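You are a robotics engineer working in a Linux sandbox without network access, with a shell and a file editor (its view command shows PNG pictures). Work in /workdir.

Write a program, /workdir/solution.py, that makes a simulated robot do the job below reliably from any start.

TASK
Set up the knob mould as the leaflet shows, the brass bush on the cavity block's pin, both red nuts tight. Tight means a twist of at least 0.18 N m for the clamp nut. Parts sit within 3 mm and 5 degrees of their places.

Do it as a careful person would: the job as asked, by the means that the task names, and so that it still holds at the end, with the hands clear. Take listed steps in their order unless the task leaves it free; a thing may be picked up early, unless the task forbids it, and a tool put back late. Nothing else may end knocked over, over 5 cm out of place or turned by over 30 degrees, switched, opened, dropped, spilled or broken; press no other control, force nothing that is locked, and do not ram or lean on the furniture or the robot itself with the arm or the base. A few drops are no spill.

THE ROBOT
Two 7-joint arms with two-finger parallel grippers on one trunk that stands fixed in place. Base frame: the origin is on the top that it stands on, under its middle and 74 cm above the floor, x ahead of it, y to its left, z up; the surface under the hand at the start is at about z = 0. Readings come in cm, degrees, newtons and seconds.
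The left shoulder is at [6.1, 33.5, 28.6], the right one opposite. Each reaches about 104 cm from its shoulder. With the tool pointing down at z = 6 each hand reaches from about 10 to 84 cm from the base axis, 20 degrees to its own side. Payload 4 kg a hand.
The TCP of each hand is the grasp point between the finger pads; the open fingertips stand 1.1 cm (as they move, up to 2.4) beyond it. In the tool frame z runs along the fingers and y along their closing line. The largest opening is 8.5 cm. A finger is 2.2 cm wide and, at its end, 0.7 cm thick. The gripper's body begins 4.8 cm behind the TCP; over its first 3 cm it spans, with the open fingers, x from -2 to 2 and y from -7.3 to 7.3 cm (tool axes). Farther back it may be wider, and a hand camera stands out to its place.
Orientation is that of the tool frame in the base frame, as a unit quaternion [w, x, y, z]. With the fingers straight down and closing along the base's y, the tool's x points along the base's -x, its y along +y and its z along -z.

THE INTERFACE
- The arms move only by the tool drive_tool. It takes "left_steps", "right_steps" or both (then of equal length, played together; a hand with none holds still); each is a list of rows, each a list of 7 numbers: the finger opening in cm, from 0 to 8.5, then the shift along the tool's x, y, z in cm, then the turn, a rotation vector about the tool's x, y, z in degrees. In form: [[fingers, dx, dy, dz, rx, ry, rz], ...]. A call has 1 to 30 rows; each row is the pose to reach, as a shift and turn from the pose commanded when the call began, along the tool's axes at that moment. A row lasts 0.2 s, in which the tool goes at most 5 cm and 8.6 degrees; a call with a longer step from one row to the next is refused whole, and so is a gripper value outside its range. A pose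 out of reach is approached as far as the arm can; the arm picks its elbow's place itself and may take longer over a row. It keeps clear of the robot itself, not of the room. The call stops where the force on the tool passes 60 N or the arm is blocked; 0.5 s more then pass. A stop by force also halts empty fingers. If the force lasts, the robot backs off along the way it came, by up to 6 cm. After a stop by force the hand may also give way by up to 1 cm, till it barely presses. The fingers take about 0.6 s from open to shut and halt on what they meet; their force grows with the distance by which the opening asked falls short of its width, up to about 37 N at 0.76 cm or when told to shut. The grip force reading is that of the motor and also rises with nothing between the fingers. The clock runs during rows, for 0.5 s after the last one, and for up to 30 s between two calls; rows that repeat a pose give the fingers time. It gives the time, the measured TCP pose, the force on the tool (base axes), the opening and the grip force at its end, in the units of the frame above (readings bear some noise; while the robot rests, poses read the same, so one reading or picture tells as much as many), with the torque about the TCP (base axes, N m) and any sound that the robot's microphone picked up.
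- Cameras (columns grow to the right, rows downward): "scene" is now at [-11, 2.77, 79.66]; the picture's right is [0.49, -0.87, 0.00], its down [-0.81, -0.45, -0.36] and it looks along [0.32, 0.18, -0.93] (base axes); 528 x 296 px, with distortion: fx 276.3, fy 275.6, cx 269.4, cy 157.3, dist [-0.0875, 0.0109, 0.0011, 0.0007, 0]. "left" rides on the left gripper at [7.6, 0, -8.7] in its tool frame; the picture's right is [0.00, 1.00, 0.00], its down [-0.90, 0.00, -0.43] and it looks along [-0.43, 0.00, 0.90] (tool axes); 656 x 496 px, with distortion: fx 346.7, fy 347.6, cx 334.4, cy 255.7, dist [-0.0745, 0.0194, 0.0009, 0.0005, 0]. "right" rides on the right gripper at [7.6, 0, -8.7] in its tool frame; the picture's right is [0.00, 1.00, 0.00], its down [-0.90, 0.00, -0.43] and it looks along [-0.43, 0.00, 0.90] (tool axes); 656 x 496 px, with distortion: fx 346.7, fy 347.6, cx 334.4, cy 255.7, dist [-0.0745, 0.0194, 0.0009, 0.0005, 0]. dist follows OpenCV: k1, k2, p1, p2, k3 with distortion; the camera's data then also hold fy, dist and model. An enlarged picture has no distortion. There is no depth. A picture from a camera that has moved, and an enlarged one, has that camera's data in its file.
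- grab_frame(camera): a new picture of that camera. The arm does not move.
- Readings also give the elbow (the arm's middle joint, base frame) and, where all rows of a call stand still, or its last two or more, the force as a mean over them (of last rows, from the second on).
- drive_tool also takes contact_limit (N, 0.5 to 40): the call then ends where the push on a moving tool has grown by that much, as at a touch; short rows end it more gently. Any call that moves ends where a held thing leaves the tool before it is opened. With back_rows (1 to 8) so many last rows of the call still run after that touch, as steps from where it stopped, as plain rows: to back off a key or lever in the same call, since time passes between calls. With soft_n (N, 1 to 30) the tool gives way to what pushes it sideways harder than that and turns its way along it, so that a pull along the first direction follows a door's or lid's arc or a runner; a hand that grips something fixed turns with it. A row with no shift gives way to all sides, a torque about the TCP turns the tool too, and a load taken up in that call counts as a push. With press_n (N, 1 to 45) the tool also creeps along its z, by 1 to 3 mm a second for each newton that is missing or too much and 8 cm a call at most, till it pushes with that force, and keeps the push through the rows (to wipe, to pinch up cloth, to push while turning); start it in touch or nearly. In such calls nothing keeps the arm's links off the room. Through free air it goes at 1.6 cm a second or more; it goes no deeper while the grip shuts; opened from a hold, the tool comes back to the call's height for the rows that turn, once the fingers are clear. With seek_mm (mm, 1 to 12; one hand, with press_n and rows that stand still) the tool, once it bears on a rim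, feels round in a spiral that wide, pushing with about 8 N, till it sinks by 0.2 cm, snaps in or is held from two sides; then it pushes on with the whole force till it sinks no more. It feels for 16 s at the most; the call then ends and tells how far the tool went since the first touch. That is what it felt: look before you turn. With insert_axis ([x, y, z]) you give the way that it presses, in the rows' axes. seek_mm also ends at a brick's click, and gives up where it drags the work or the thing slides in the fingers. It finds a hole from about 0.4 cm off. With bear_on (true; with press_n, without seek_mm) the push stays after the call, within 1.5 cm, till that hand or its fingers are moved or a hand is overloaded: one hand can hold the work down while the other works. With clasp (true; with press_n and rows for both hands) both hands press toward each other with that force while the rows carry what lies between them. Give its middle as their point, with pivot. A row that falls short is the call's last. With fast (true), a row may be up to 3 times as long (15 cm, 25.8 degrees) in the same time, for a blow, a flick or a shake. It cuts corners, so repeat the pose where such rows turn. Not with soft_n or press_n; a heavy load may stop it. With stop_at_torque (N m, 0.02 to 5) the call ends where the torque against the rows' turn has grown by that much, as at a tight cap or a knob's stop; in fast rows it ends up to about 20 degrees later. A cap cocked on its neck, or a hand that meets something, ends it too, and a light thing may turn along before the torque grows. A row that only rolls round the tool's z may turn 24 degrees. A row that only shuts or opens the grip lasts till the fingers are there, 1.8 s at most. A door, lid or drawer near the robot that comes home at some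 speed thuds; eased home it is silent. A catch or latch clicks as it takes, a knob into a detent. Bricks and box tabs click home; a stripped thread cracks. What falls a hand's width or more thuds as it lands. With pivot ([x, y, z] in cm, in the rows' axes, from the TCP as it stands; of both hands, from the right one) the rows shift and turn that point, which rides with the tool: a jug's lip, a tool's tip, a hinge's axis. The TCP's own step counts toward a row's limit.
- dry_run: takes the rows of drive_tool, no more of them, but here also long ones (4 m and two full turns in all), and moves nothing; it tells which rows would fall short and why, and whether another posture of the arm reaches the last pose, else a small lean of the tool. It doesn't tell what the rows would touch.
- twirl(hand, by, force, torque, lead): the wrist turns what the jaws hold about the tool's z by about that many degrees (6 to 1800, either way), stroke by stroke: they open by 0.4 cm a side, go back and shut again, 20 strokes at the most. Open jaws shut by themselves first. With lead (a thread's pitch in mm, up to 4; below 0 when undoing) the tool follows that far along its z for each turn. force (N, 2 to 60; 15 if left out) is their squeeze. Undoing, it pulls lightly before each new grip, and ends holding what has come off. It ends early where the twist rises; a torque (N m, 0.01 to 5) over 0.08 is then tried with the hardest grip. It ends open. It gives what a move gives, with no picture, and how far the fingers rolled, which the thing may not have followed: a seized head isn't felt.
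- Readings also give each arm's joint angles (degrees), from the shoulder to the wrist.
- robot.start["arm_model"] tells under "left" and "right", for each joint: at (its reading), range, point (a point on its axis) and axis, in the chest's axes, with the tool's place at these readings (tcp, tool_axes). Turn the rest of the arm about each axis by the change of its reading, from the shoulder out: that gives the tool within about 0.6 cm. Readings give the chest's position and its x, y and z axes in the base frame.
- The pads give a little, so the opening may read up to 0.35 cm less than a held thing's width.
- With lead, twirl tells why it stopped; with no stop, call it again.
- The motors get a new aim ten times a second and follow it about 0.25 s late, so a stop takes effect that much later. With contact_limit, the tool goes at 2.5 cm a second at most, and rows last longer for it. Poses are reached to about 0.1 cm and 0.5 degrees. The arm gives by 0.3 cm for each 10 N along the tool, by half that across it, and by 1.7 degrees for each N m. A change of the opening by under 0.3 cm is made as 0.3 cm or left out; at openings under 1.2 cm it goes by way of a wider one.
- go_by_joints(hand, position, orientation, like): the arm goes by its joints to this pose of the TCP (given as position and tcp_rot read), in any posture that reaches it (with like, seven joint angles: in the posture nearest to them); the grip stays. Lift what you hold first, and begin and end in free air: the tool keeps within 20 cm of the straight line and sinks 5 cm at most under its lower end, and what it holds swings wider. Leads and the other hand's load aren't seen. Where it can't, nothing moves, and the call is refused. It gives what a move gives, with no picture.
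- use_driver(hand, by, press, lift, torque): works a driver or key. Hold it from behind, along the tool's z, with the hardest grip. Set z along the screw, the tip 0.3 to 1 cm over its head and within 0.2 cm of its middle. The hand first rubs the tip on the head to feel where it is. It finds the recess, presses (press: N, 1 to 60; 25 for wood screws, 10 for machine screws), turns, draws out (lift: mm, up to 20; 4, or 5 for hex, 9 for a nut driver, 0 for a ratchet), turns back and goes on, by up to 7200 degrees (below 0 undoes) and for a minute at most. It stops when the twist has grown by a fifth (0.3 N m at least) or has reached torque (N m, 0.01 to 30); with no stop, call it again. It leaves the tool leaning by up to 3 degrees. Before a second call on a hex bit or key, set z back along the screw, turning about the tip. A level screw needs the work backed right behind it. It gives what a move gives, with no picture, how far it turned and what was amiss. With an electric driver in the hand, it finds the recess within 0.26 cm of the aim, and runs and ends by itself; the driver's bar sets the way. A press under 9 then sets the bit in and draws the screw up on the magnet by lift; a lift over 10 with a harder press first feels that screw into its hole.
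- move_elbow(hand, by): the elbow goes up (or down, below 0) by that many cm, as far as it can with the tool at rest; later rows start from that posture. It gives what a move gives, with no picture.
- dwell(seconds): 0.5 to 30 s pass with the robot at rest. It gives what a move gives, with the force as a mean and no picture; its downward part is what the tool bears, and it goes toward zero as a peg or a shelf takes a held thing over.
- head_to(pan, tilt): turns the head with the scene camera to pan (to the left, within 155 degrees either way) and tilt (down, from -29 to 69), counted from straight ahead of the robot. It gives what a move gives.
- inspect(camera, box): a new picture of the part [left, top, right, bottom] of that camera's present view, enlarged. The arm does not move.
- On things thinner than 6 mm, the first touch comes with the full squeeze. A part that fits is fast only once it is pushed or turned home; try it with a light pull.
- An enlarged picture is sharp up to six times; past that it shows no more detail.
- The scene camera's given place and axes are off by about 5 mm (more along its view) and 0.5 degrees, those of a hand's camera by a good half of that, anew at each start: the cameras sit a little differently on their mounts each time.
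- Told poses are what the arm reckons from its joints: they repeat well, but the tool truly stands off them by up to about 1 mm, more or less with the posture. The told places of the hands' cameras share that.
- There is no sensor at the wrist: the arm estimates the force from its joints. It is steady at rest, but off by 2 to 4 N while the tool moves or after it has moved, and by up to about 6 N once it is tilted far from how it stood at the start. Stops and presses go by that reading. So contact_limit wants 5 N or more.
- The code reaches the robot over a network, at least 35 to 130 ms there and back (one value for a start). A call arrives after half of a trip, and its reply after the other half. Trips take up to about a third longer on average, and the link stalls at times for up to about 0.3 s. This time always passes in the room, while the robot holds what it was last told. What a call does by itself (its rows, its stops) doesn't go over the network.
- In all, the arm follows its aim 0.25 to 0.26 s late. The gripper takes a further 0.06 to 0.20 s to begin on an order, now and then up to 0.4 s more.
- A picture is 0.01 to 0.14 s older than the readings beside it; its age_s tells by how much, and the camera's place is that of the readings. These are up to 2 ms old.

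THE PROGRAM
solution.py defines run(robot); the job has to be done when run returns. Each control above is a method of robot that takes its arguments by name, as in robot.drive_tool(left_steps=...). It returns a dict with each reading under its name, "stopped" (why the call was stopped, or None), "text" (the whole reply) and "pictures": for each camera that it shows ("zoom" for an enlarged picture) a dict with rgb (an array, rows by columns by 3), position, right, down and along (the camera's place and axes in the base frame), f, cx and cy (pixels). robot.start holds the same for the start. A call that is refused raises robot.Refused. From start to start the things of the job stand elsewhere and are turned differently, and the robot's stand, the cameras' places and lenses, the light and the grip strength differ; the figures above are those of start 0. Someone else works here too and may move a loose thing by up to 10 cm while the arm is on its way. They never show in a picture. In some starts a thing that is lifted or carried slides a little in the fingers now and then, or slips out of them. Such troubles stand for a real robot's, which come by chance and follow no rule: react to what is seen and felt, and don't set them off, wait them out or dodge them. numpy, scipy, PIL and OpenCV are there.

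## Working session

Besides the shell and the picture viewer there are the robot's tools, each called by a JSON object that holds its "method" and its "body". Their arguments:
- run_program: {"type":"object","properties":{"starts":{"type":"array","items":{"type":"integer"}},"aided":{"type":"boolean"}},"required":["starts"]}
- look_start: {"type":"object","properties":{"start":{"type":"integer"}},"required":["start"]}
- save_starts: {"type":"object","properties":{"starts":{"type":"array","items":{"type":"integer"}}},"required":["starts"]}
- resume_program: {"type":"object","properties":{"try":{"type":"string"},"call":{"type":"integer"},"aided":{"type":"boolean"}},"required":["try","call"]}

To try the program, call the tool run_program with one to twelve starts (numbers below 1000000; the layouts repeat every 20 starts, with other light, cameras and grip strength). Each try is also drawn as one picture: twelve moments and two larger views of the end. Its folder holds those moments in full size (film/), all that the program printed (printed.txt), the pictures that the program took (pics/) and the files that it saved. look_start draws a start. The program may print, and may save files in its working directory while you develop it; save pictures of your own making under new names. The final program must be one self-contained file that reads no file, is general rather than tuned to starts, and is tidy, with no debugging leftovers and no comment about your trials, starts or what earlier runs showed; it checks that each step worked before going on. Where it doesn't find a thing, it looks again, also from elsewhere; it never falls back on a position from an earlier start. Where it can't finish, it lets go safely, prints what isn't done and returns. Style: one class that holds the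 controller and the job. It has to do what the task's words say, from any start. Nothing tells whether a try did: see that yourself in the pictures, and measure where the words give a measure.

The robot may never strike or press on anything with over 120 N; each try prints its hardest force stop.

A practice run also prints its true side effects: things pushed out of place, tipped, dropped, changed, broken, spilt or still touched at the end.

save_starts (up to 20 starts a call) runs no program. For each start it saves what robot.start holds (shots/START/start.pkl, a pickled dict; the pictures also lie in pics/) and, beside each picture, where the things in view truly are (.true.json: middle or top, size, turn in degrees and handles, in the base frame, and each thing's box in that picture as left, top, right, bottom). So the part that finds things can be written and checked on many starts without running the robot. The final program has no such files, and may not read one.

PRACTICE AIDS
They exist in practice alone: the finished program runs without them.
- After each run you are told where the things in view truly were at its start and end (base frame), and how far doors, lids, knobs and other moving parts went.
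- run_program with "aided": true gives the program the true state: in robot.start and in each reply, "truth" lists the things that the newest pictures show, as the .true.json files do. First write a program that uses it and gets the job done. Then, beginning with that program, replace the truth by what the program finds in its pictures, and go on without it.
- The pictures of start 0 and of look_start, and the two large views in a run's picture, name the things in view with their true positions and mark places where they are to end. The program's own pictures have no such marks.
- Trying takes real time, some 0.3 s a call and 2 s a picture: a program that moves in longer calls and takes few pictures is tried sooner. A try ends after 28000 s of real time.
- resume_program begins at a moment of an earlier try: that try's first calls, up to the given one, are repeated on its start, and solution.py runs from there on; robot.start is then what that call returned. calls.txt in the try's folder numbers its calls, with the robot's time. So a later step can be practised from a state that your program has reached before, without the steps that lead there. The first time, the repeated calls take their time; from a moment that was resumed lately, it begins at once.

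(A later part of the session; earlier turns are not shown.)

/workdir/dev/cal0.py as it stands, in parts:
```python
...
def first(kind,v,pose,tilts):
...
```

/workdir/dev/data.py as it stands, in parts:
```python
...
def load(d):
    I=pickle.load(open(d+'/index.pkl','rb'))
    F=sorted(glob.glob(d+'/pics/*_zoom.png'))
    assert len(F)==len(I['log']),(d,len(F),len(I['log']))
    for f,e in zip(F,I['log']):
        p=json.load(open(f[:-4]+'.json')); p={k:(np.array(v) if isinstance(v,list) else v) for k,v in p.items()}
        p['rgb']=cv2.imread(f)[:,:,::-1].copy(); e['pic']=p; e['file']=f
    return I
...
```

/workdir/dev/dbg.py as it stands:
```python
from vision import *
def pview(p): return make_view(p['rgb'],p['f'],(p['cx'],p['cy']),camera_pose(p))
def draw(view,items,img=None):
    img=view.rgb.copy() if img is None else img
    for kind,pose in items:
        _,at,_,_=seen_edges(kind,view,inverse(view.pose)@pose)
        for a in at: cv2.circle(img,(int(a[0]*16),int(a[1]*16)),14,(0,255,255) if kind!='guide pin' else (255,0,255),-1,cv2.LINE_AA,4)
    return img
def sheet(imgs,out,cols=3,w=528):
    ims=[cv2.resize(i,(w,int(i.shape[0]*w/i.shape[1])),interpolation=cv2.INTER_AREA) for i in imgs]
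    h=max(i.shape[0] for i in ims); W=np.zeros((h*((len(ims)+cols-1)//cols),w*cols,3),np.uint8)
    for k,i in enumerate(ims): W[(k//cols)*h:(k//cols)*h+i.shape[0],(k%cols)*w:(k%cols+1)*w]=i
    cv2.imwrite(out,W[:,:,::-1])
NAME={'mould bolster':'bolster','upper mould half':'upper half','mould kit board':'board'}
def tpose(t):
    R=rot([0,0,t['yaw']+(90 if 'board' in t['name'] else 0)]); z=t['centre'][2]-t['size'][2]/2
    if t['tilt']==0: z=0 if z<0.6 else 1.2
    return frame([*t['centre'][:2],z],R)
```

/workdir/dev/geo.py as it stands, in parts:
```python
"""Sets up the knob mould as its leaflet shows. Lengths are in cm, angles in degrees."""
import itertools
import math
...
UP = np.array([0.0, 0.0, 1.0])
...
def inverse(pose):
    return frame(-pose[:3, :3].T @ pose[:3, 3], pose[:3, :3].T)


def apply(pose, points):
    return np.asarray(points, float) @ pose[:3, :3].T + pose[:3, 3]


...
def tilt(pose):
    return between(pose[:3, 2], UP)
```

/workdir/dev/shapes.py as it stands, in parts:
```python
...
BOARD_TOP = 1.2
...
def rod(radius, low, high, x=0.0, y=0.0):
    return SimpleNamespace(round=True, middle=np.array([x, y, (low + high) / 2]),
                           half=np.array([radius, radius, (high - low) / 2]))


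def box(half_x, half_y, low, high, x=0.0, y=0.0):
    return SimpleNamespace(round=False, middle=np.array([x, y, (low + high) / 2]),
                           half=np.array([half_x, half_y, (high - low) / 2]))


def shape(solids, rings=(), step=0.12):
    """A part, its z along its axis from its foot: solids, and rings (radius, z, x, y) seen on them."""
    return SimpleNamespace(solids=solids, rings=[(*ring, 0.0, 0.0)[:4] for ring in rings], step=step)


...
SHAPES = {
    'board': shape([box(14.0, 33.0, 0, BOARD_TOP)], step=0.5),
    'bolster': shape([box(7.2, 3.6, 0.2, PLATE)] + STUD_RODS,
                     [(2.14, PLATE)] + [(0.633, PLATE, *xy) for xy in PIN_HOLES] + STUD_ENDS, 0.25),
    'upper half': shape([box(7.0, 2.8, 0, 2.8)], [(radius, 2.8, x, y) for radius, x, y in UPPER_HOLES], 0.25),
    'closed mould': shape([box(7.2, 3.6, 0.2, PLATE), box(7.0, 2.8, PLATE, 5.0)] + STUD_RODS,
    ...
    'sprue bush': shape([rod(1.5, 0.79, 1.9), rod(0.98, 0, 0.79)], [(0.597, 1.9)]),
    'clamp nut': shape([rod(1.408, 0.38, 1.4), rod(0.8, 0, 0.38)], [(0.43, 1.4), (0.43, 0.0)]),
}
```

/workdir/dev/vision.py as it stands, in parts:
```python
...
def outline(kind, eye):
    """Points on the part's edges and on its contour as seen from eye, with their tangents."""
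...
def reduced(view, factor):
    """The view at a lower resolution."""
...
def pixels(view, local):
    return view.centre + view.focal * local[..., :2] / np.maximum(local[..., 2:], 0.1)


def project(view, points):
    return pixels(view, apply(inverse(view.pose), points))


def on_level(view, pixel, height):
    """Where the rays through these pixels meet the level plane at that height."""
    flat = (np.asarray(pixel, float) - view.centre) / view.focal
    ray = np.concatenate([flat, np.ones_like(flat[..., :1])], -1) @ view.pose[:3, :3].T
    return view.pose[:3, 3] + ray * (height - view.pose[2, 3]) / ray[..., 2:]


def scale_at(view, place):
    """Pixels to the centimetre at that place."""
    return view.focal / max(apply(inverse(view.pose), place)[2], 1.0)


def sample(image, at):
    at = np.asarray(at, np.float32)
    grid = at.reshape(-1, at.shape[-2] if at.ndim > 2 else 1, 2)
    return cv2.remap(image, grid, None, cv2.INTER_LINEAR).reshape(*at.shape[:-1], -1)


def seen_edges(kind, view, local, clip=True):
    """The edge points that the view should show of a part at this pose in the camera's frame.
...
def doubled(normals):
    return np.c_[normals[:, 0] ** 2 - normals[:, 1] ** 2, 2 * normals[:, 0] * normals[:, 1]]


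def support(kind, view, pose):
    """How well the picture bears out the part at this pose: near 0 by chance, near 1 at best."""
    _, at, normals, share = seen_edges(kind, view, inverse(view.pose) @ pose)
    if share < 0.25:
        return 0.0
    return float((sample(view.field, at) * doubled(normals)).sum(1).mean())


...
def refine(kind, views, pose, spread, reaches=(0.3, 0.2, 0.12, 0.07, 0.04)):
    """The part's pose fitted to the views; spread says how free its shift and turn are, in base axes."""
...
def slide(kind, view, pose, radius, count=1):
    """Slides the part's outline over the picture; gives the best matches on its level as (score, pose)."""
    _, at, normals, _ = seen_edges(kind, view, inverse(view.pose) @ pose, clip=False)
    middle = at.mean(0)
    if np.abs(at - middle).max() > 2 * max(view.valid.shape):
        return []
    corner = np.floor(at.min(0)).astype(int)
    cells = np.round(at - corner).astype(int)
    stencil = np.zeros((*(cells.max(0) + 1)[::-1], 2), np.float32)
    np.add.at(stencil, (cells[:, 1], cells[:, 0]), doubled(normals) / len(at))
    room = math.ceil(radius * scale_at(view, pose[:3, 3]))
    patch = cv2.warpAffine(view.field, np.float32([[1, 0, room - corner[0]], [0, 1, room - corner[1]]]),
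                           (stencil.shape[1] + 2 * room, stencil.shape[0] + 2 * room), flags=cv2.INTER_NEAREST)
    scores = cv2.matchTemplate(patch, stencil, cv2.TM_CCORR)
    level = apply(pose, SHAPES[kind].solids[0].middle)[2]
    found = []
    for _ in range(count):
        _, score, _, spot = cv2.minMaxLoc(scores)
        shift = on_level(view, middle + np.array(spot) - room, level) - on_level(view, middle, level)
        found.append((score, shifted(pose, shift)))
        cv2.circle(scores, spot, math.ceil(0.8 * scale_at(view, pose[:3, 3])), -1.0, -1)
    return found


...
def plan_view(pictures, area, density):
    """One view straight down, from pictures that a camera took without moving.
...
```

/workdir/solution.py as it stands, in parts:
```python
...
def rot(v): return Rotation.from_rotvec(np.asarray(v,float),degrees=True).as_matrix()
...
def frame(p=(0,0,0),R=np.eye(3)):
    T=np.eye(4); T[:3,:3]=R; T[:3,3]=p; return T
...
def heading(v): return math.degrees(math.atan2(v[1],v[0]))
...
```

View /workdir/m0.png

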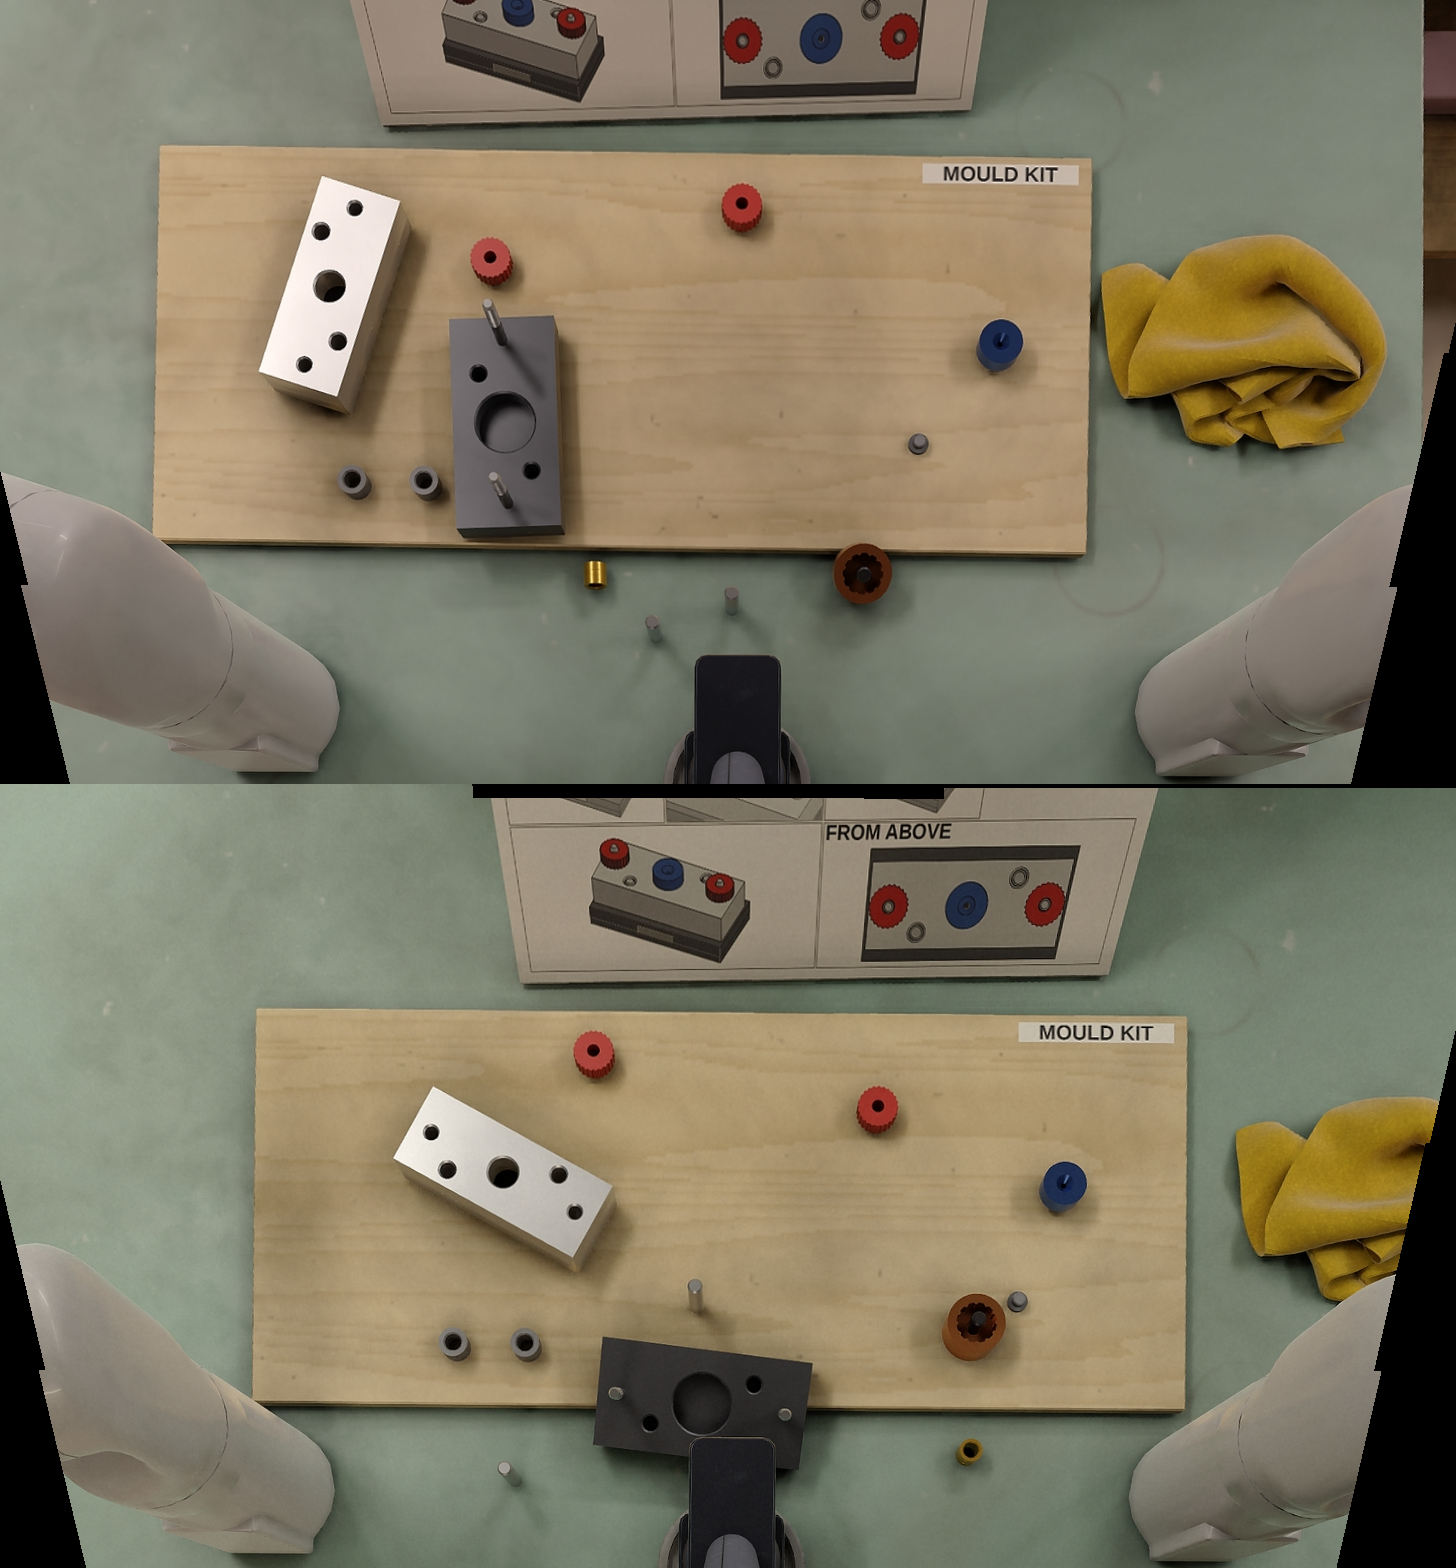

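```bash
cd /workdir/dev
python3 - <<'E'
s=open('shapes.py').read()
s=s.replace('''    'clamp nut': shape([rod(1.408, 0.38, 1.4), rod(0.8, 0, 0.38)], [(0.43, 1.4), (0.43, 0.0)]),
}
''','''    'clamp nut': shape([rod(1.408, 0.38, 1.4), rod(0.8, 0, 0.38)], [(0.43, 1.4), (0.43, 0.0)]),
}
BLOCKS = ('bolster', 'upper half', 'closed mould')
REVERSIBLE = ('guide pin', 'brass bush')
HUES = {'clamp nut': (5, 44), 'cavity block': (44, 73), 'brass bush': (73, 102), 'sprue bush': (-105, -55)}
FIXTURES = [rod(1.0, BOARD_TOP, 2.4, -10.0, 18.5), rod(1.0, BOARD_TOP, 2.4, -10.0, 13.5),
            rod(0.7, BOARD_TOP, 2.4, -6.9, -20.8)]
TRUNK = [rod(5.0, 0, 12), box(6.0, 2.8, 12, 16), rod(5.5, 0, 36, 6.0, 33.2), rod(5.5, 0, 36, 6.0, -33.2)]


def size(kind):
    """The part's greatest radius about its axis, and its height."""
    solids = SHAPES[kind].solids
    return (solids[0].half[0] if solids[0].round else float(np.hypot(*solids[0].half[:2])),
            max(solid.middle[2] + solid.half[2] for solid in solids))


def middle_of(kind, pose):
    return apply(pose, size(kind)[1] / 2 * UP)


def distances(points, pose, solids):
    """How far each point lies outside the solids at this pose."""
    local = apply(inverse(pose), points)
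    result = np.full(local.shape[:-1], np.inf)
    for solid in solids:
        out = np.abs(local - solid.middle)
        if solid.round:
            out[..., 0], out[..., 1] = np.hypot(out[..., 0], out[..., 1]), 0
        out -= solid.half
        result = np.minimum(result, np.linalg.norm(np.maximum(out, 0), axis=-1) + np.minimum(out.max(-1), 0))
    return result
''')
open('shapes.py','w').write(s)
s=open('vision.py').read()
s=s.replace('''def support(kind, view, pose):
    """How well the picture bears out the part at this pose: near 0 by chance, near 1 at best."""
    _, at, normals, share = seen_edges(kind, view, inverse(view.pose) @ pose)
    if share < 0.25:
        return 0.0
    return float((sample(view.field, at) * doubled(normals)).sum(1).mean())
''','''def agreement(kind, view, pose):
    """How well the picture bears out each edge point of the part at this pose: near 0 by chance, 1 at best."""
    _, at, normals, share = seen_edges(kind, view, inverse(view.pose) @ pose)
    return (sample(view.field, at) * doubled(normals)).sum(1) if share > 0.2 else np.zeros(1)


def support(kind, view, pose):
    return float(agreement(kind, view, pose).mean())


def evidence(kind, view, pose):
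    """Like the support, but it also grows with the length of edge that the pose explains."""
    return float((agreement(kind, view, pose) - 0.25).sum())
''')
s=s.replace('''    """Slides the part's outline over the picture; gives the best matches on its level as (score, pose)."""
    _, at, normals, _ = seen_edges(kind, view, inverse(view.pose) @ pose, clip=False)''','''    """Slides the part's outline over the picture; gives the best matches on its level as (score, pose)."""
    _, at, normals, _ = seen_edges(kind, view, inverse(view.pose) @ pose, clip=False)''')
open('vision.py','w').write(s)
E
cat > find.py <<'E'
from vision import *
# ---------------------------------------------------------------- finding things

def ground(points, floors):
    """The height of the surface under each point: the table's, or the top of one of these (kind, pose)."""
    points = np.asarray(points, float)
    result = np.zeros(points.shape[:-1])
    for kind, pose in floors:
        slab = SHAPES[kind].solids[0]
        inside = (np.abs(apply(inverse(pose), points)[..., :2]) < slab.half[:2]).all(-1)
        result = np.maximum(result, inside * apply(pose, slab.middle + slab.half * UP)[2])
    return result


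def body_points(kind):
    """Points on all edges of the part and on its sides."""
    return np.vstack([outline(kind, np.array(eye))[0] for eye in ((99.0, 0, 0), (0, 99.0, 0))])


def resting(kind, axes, place, level):
    """The part's pose with these axes, its middle over place and its lowest point on that level."""
    foot = np.asarray(place, float) - axes @ (size(kind)[1] / 2 * UP)
    return frame([foot[0], foot[1], level - (body_points(kind) @ axes[2]).min()], axes)


def ways_to_rest(kind, near, floors):
    """Poses in which the part may lie at about the pose near, each with the spread to fit it with."""
    place = middle_of(kind, near)
    ring = np.array([rot(angle * UP)[:, 0] for angle in range(0, 360, 15)])
    heights = ground(place + (size(kind)[0] + 0.7) * ring, floors)
    upright = rot(heading(near[:3, 0]) * UP)
    flat = [upright]
    if kind not in BLOCKS:
        flat += [rot(angle * UP) @ rot([0, 90, 0]) for angle in range(0, 180 if kind in REVERSIBLE else 360, 15)]
        flat += [] if kind in REVERSIBLE else [rot([180, 0, 0])]
    levels = np.unique(heights.round(1))
    ways = [(resting(kind, axes, place, level), [1, 1, 0.05, 1, 1, 8]) for axes in flat for level in levels]
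    if len(levels) > 1:
        hinge = np.cross((heights - heights.mean()) @ ring, UP)
        hinge /= np.linalg.norm(hinge) + 1e-9
        for angle in (5, 10, 15) if kind in BLOCKS else (18, 30, 42):
            ways.append((resting(kind, rot(angle * hinge) @ upright, place, levels[0]), [1, 1, 0.3, 6, 6, 8]))
    return ways


def recognise(kind, view, near, radius, floors):
    """The part's likeliest pose within radius of the pose near, and its support."""
    coarse = reduced(view, (8 if kind in BLOCKS else 14) / scale_at(view, near[:3, 3]))
    matches = [(found, spread) for pose, spread in ways_to_rest(kind, near, floors)
               for _, found in slide(kind, coarse, pose, radius)]
    matches.sort(key=lambda match: -evidence(kind, coarse, match[0]))
    tried = matches[:4] + [match for match in matches[4:] if tilt(match[0]) < 1]
    poses = [refine(kind, [view], refine(kind, [coarse], pose, spread, (0.45, 0.3, 0.2) if kind in BLOCKS else (0.2,)),
                    spread, (0.15, 0.1, 0.06, 0.04)) for pose, spread in tried]
    if not poses:
        return near, 0.0
    best = max(poses, key=lambda pose: evidence(kind, view, pose) * (1.15 if tilt(pose) < 3 else 1))
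    return best, support(kind, view, best)


def tinted(colour, kind):
    """Which of these Lab colours are the part's."""
    hue = np.degrees(np.arctan2(colour[..., 2], colour[..., 1]))
    chroma = np.hypot(colour[..., 1], colour[..., 2])
    return (hue > HUES[kind][0]) & (hue < HUES[kind][1]) & (chroma > 0.43 * (colour[..., 0] + 16))


def patches(kind, view):
    """The patches of the part's colour in a plan view, each as the points of its pixels."""
    mask = tinted(cv2.GaussianBlur(view.colour, (0, 0), 1.0), kind) & view.valid
    mask = cv2.morphologyEx(mask.astype(np.uint8), cv2.MORPH_OPEN, np.ones((3, 3)))
    count, labels, stats, _ = cv2.connectedComponentsWithStats(cv2.dilate(mask, np.ones((7, 7))))
    return [on_level(view, np.argwhere((labels == k) & (mask > 0))[:, ::-1], 2.0) for k in range(1, count)
            if stats[k, cv2.CC_STAT_AREA] > 120]


def without(view, covers):
    """The view with the edges blanked that belong to these (pose, solids)."""
    mask = np.zeros(view.valid.shape, np.uint8)
    for pose, solids in covers:
        for solid in solids:
            around = np.array([rot(angle * UP)[:, 0] for angle in range(0, 360, 15)]) if solid.round else \
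                np.array([[1, 1, 0], [1, -1, 0], [-1, 1, 0], [-1, -1, 0]])
            hull = solid.middle + np.vstack([around + UP, around - UP]) * (solid.half + 0.2)
            cv2.fillConvexPoly(mask, cv2.convexHull(project(view, apply(pose, hull)).astype(np.int32)), 1)
    return SimpleNamespace(**{**vars(view), 'field': view.field * (mask == 0)[..., None]})


def hints(kind, view, area):
    """Rough poses where the part may be in a plan view of the area, the likeliest first."""
    centre = np.array([area[0] + area[1], area[2] + area[3], 2 * BOARD_TOP]) / 2
    if kind in HUES:
        spots = [patch for patch in patches(kind, view) if np.ptp(patch, axis=0).max() < 2 * size(kind)[0] + 2.5]
        return [frame(patch.mean(0) - UP) for patch in sorted(spots, key=len, reverse=True)[:8]]
    if kind in BLOCKS:
        view, radius = reduced(view, 4 / scale_at(view, centre)), max(area[1] - area[0], area[3] - area[2]) / 2
        found = [match for angle in range(0, 180, 5) for match in slide(kind, view, frame(centre, rot(angle * UP)), radius, 2)]
    else:
        found = []
        for x, y in itertools.product(np.arange(area[0] + 4, area[1], 8), np.arange(area[2] + 4, area[3], 8)):
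            found += slide(kind, view, frame([x, y, BOARD_TOP / 2]), 4.2, 2)
            for angle in range(0, 180, 10):
                found += slide(kind, view, resting(kind, rot(angle * UP) @ rot([0, 90, 0]), [x, y, 0], 0.6), 4.2)
    chosen = []
    for _, pose in sorted(found, key=lambda match: -match[0]):
        if len(chosen) < 8 and all(np.linalg.norm(middle_of(kind, pose) - middle_of(kind, other)) > 2 for other in chosen):
            chosen.append(pose)
    return chosen


def find_board(view, area):
    """The board's pose in a plan view of the area, and its support."""
    centre = np.array([area[0] + area[1], area[2] + area[3], 0]) / 2
    scale = scale_at(view, centre)
    coarse = reduced(view, 3 / scale)
    _, pose = max((match for angle in range(-20, 21, 2) for match in slide('board', coarse, frame(centre, rot(angle * UP)), 28)),
                  key=lambda match: match[0])
    pose = refine('board', [reduced(view, 7 / scale)], pose, [2, 2, 1, 0.5, 0.5, 3], (1.5, 1.0, 0.6, 0.4, 0.3))
    pose = refine('board', [view], pose, [2, 2, 1, 0.5, 0.5, 3], (0.3, 0.2, 0.15))
    return pose, support('board', view, pose)
E
cat > t3.py <<'E'
from dbg import *; from data import *; from find import *
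import time,sys
AREA=(0,56,-52,52)
KIT={'bolster':1,'upper half':1,'cavity block':1,'sprue bush':1,'clamp nut':2,'brass bush':1,'guide pin':2}
for i,d in enumerate(DIRS):
    if len(sys.argv)>1 and str(i) not in sys.argv[1:]: continue
    I=load(d); t0=time.time()
    v=plan_view([e['pic'] for e in I['log'] if e['tag']=='tile'],AREA,14)
    B,s=find_board(v,AREA)
    t=[t for t in I['truth'] if 'board' in t['name']][0]; T=tpose(t); T[2,3]=0
    v.pose=T@inverse(B)@v.pose; B=T
    floors=[('board',B)]; covers=[(B,FIXTURES),(np.eye(4),TRUNK),(B,[box(20,60,0,.1,36.5)])]
    v.screens=[(np.eye(4),TRUNK)]
    out=[]
    for k,n in KIT.items():
        t1=time.time(); w=without(v,covers)
        H=[h for h in hints(k,w,AREA) if apply(inverse(B),h[:3,3])[0]<16.5]
        R=sorted([recognise(k,w,h,1.2,floors) for h in H[:3 if k in BLOCKS else 8]],key=lambda r:-r[1])
        tr=[t for t in I['truth'] if NAME.get(t['name'],t['name'])==k]
        o=k[:5]
        for j,(P,s) in enumerate(R[:n+1]):
            m=middle_of(k,P); t=min(tr,key=lambda t:np.linalg.norm(t['centre']-m)); e=np.linalg.norm(t['centre']-m)
            if j<n:
                o+=' %.2f'%s+('' if e<.45 and abs(tilt(P)-t['tilt'])<5 else '!!e%.1f t%d/%d'%(e,tilt(P),t['tilt']))
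                covers.append((P,SHAPES[k].solids))
            else: o+=' (%.2f)'%s
        out.append(o)
    print(i,' '.join(out),'%.1fs'%(time.time()-t0))
E
python3 t3.py
```

```text
0 bolst 0.87 (0.35) upper 0.92 (0.32) cavit 0.76!!e0.8 t2/21 (0.40) sprue 0.93 clamp 0.95 0.93 (0.27) brass 0.76 (0.32) guide 0.80 0.76 (0.62) 9.8s
1 bolst 0.81 (0.34) upper 0.83 (0.43) cavit 0.82 (0.46) sprue 0.93 clamp 0.94 0.94 (0.12) brass 0.94 guide 0.86 0.81 (0.59) 9.0s
2 bolst 0.88 (0.43) upper 0.84 (0.47) cavit 0.85 (0.34) sprue 0.92 clamp 0.95!!e1.6 t0/0 0.94 (0.18) brass 0.87 guide 0.83 0.73 (0.58) 8.9s
3 bolst 0.84 (0.30) upper 0.87 (0.87) cavit 0.83 (0.51) sprue 0.93 clamp 0.95 0.95 (0.18) brass 0.95 (0.36) guide 0.70 0.66!!e1.2 t0/0 (0.55) 9.2s
4 bolst 0.88 (0.35) upper 0.92 (0.32) cavit 0.83 (0.51) sprue 0.92 clamp 0.96 0.95 brass 0.89 guide 0.82 0.63 (0.60) 8.7s
5 bolst 0.86 (0.39) upper 0.84 (0.27) cavit 0.84 (0.43) sprue 0.89 clamp 0.95 0.84!!e1.6 t0/0 (0.20) brass 0.94 guide 0.75 0.62!!e36.0 t90/0 (0.57) 9.1s
6 bolst 0.86 (0.42) upper 0.90 (0.28) cavit 0.86 (0.36) sprue 0.89 clamp 0.94 0.93 (0.09) brass 0.92 (0.29) guide 0.73 0.73!!e1.4 t1/0 (0.60) 9.2s
7 bolst 0.82 (0.29) upper 0.89 (0.33) cavit 0.82!!e1.4 t0/0 (0.40) sprue 0.91 (0.00) clamp 0.95!!e1.6 t0/0 0.94 (0.19) brass 0.94 guide 0.72 0.63 (0.58) 9.4s
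8 bolst 0.81 (0.28) upper 0.75 (0.41) cavit 0.81 (0.38) sprue 0.95 clamp 0.93 0.91 (0.21) brass 0.85!!e1.3 t0/0 guide 0.81!!e1.4 t0/0 0.77 (0.56) 9.2s
9 bolst 0.82 (0.39) upper 0.93 (0.33) cavit 0.85!!e1.4 t0/0 (0.40) sprue 0.91 clamp 0.96 0.95 (0.21) brass 0.87 (0.21) guide 0.85!!e1.4 t0/0 0.75 (0.61) 8.9s
10 bolst 0.71 (0.28) upper 0.87 (0.51) cavit 0.76 (0.39) sprue 0.91 clamp 0.94 0.94 (0.15) brass 0.89 guide 0.70 0.69 (0.56) 8.3s
11 bolst 0.81 (0.34) upper 0.91 (0.54) cavit 0.82 (0.46) sprue 0.89 clamp 0.96 0.95 (0.39) brass 0.96 guide 0.82 0.66 (0.59) 8.3s
12 bolst 0.77!!e1.1 t7/6 (0.41) upper 0.92 (0.34) cavit 0.85 (0.34) sprue 0.89 (0.03) clamp 0.95 0.95 (0.17) brass 0.95 guide 0.75 0.68 (0.60) 8.4s
13 bolst 0.83 (0.32) upper 0.87 (0.83) cavit 0.86 sprue 0.90 clamp 0.95!!e1.5 t0/0 0.94 brass 0.89 (0.68) guide 0.88!!e1.4 t0/0 0.84 (0.61) 8.6s
14 bolst 0.73 (0.30) upper 0.85 (0.45) cavit 0.77 (0.51) sprue 0.90 clamp 0.95 0.94 (0.17) brass 0.95 (0.28) guide 0.79 0.74 (0.59) 8.8s
15 bolst 0.85 (0.32) upper 0.92 (0.60) cavit 0.84 sprue 0.90 clamp 0.95 0.95 (0.19) brass 0.95 guide 0.81 0.65 (0.56) 8.7s
16 bolst 0.78 (0.42) upper 0.91 (0.30) cavit 0.85 (0.34) sprue 0.92 clamp 0.96 0.95 (0.23) brass 0.96 guide 0.84 0.65 (0.61) 8.2s
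17 bolst 0.83 (0.32) upper 0.91 (0.32) cavit 0.81 (0.54) sprue 0.94 clamp 0.95 0.95 (0.32) brass 0.90!!e1.4 t0/0 (0.37) guide 0.84 0.71 (0.58) 9.3s
18 bolst 0.72!!e0.8 t12/12 (0.38) upper 0.89!!e0.7 t1/0 (0.42) cavit 0.83 (0.40) sprue 0.93!!e0.5 t0/0 clamp 0.94 0.94 (0.16) brass 0.90 guide 0.86 0.84 (0.78) 8.9s
19 bolst 0.87 (0.41) upper 0.92 (0.38) cavit 0.84 sprue 0.93 clamp 0.96 0.96 (0.16) brass 0.96 guide 0.80 0.79 (0.61) 8.4s
```

```bash
cd /workdir/dev; python3 - <<'E'
s=open('find.py').read()
a=s.index('def recognise'); b=s.index('def tinted')
s=s[:a]+'''def borne(kind, pose, floors):
    """Whether a part at this pose would stay there: its lowest point is on the surface under its middle."""
    lowest = apply(pose, body_points(kind))[:, 2].min()
    return kind in BLOCKS or 8 < tilt(pose) < 60 or abs(lowest - ground(middle_of(kind, pose), floors)) < 0.5


def recognise(kind, view, near, radius, floors):
    """The part's likeliest pose within radius of the pose near, and its support."""
    coarse = reduced(view, (8 if kind in BLOCKS else 14) / scale_at(view, near[:3, 3]))
    matches = [(found, spread) for pose, spread in ways_to_rest(kind, near, floors)
               for _, found in slide(kind, coarse, pose, radius) if borne(kind, found, floors)]
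    matches.sort(key=lambda match: -evidence(kind, coarse, match[0]))
    tried = matches[:4] + [match for match in matches[4:] if tilt(match[0]) < 50]
    poses = [refine(kind, [view], refine(kind, [coarse], pose, spread, (0.45, 0.3, 0.2) if kind in BLOCKS else (0.2,)),
                    spread, (0.15, 0.1, 0.06, 0.04)) for pose, spread in tried]
    if not poses:
        return near, 0.0
    best = max(poses, key=lambda pose: evidence(kind, view, pose) * (1.1 if tilt(pose) < 3 else 1))
    return best, support(kind, view, best)


'''+s[b:]
open('find.py','w').write(s)
s=open('shapes.py').read()
s=s.replace("def size(kind):","@functools.lru_cache(None)\ndef size(kind):")
open('shapes.py','w').write(s)
s=open('find.py').read()
s=s.replace("def body_points(kind):","@functools.lru_cache(None)\ndef body_points(kind):")
open('find.py','w').write(s)
s=open('geo.py').read()
s=s.replace("import itertools","import functools\nimport itertools")
open('geo.py','w').write(s)
s=open('t3.py').read()
s=s.replace("            else: o+=' (%.2f)'%s","            else: o+=' (%.2f)'%s\n            if k=='guide pin':\n                u=project(v,m).astype(int); im=draw(v,[(k,P)]) if 0 else v.rgb; c=cv2.getRectSubPix(im,(80,80),(float(u[0]),float(u[1]))); c=cv2.resize(c,(160,160)); cv2.putText(c,'%d %.2f t%d'%(i,s,tilt(P)),(2,14),0,.5,(255,0,0),1); ims.append(c)")
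s=s.replace("for i,d in","ims=[]\nfor i,d in")+"\nsheet(ims,'../m0.png',9,160)\n"
open('t3.py','w').write(s)
E
python3 t3.py
```

```text
0 bolst 0.87 (0.35) upper 0.92 (0.39) cavit 0.78!!e0.7 t3/21 (0.40) sprue 0.93 clamp 0.95 0.93 (0.28) brass 0.76 (0.32) guide 0.80 0.76 (0.61) 8.9s
1 bolst 0.81 (0.34) upper 0.83 (0.43) cavit 0.82 (0.46) sprue 0.93 clamp 0.94 0.94 (0.12) brass 0.94 guide 0.86 0.81 (0.59) 8.0s
2 bolst 0.88 (0.43) upper 0.84 (0.47) cavit 0.85 (0.34) sprue 0.92 clamp 0.95!!e1.6 t1/0 0.94 (0.18) brass 0.87 guide 0.83 0.73 (0.58) 7.8s
3 bolst 0.84 (0.30) upper 0.87 (0.87) cavit 0.83 (0.51) sprue 0.93 clamp 0.95 0.95 (0.18) brass 0.95 (0.36) guide 0.70 0.66 (0.55) 8.5s
4 bolst 0.88 (0.36) upper 0.92 (0.32) cavit 0.83 (0.51) sprue 0.92 clamp 0.96 0.95 brass 0.89 guide 0.82 0.63 (0.60) 7.9s
5 bolst 0.86 (0.39) upper 0.84 (0.27) cavit 0.84 (0.43) sprue 0.89 clamp 0.95 0.84!!e1.7 t1/0 (0.20) brass 0.94 guide 0.75 0.62!!e36.0 t90/0 (0.56) 8.2s
6 bolst 0.86 (0.42) upper 0.90 (0.28) cavit 0.86 (0.36) sprue 0.89 clamp 0.94 0.93 (0.09) brass 0.92 (0.29) guide 0.73 0.72 (0.60) 8.2s
7 bolst 0.82 (0.29) upper 0.89 (0.33) cavit 0.82 (0.40) sprue 0.91 (0.00) clamp 0.95!!e1.7 t1/0 0.94 (0.19) brass 0.94 guide 0.72 0.63 (0.58) 8.6s
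8 bolst 0.81 (0.28) upper 0.75 (0.41) cavit 0.81 (0.38) sprue 0.95 clamp 0.93 0.91 (0.21) brass 0.85 guide 0.81 0.77 (0.56) 8.3s
9 bolst 0.82 (0.39) upper 0.93 (0.33) cavit 0.85!!e1.0 t0/0 (0.40) sprue 0.91 clamp 0.96 0.95 (0.18) brass 0.87 (0.21) guide 0.84 0.75 (0.60) 7.7s
10 bolst 0.72 (0.28) upper 0.87 (0.51) cavit 0.76 (0.39) sprue 0.91 clamp 0.94 0.94 (0.15) brass 0.89 guide 0.70 0.69 (0.56) 7.8s
11 bolst 0.81 (0.34) upper 0.91 (0.54) cavit 0.82 (0.46) sprue 0.89 clamp 0.96 0.95 (0.39) brass 0.96 guide 0.82 0.66 (0.59) 7.8s
12 bolst 0.77!!e1.1 t7/6 (0.41) upper 0.92 (0.34) cavit 0.85 (0.34) sprue 0.89 (0.03) clamp 0.95 0.95 (0.17) brass 0.95 guide 0.75 0.68 (0.60) 8.4s
13 bolst 0.83 (0.32) upper 0.87 (0.83) cavit 0.86 sprue 0.90 clamp 0.95!!e1.6 t1/0 0.94 brass 0.89 (0.68) guide 0.87 0.84 (0.60) 8.3s
14 bolst 0.73 (0.30) upper 0.85 (0.45) cavit 0.77 (0.51) sprue 0.90 clamp 0.95 0.94 (0.17) brass 0.95 (0.28) guide 0.79 0.74 (0.59) 8.4s
15 bolst 0.85 (0.32) upper 0.92 (0.60) cavit 0.84 sprue 0.90 clamp 0.95 0.95 (0.19) brass 0.95 guide 0.81 0.65 (0.56) 7.7s
16 bolst 0.78 (0.42) upper 0.91 (0.30) cavit 0.85 (0.34) sprue 0.92 clamp 0.96 0.95 (0.23) brass 0.96 guide 0.84 0.65 (0.60) 7.5s
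17 bolst 0.84 (0.32) upper 0.91 (0.32) cavit 0.81 (0.54) sprue 0.94 clamp 0.95 0.95 (0.32) brass 0.89 (0.37) guide 0.84 0.71 (0.58) 8.7s
18 bolst 0.72!!e0.8 t12/12 (0.38) upper 0.89!!e0.7 t1/0 (0.42) cavit 0.83 (0.40) sprue 0.93!!e0.5 t0/0 clamp 0.94 0.94 (0.16) brass 0.90 guide 0.86 0.84 (0.78) 7.7s
19 bolst 0.87 (0.43) upper 0.92 (0.38) cavit 0.84 sprue 0.93 clamp 0.96 0.96 (0.16) brass 0.96 guide 0.80 0.79 (0.61) 7.6s
```

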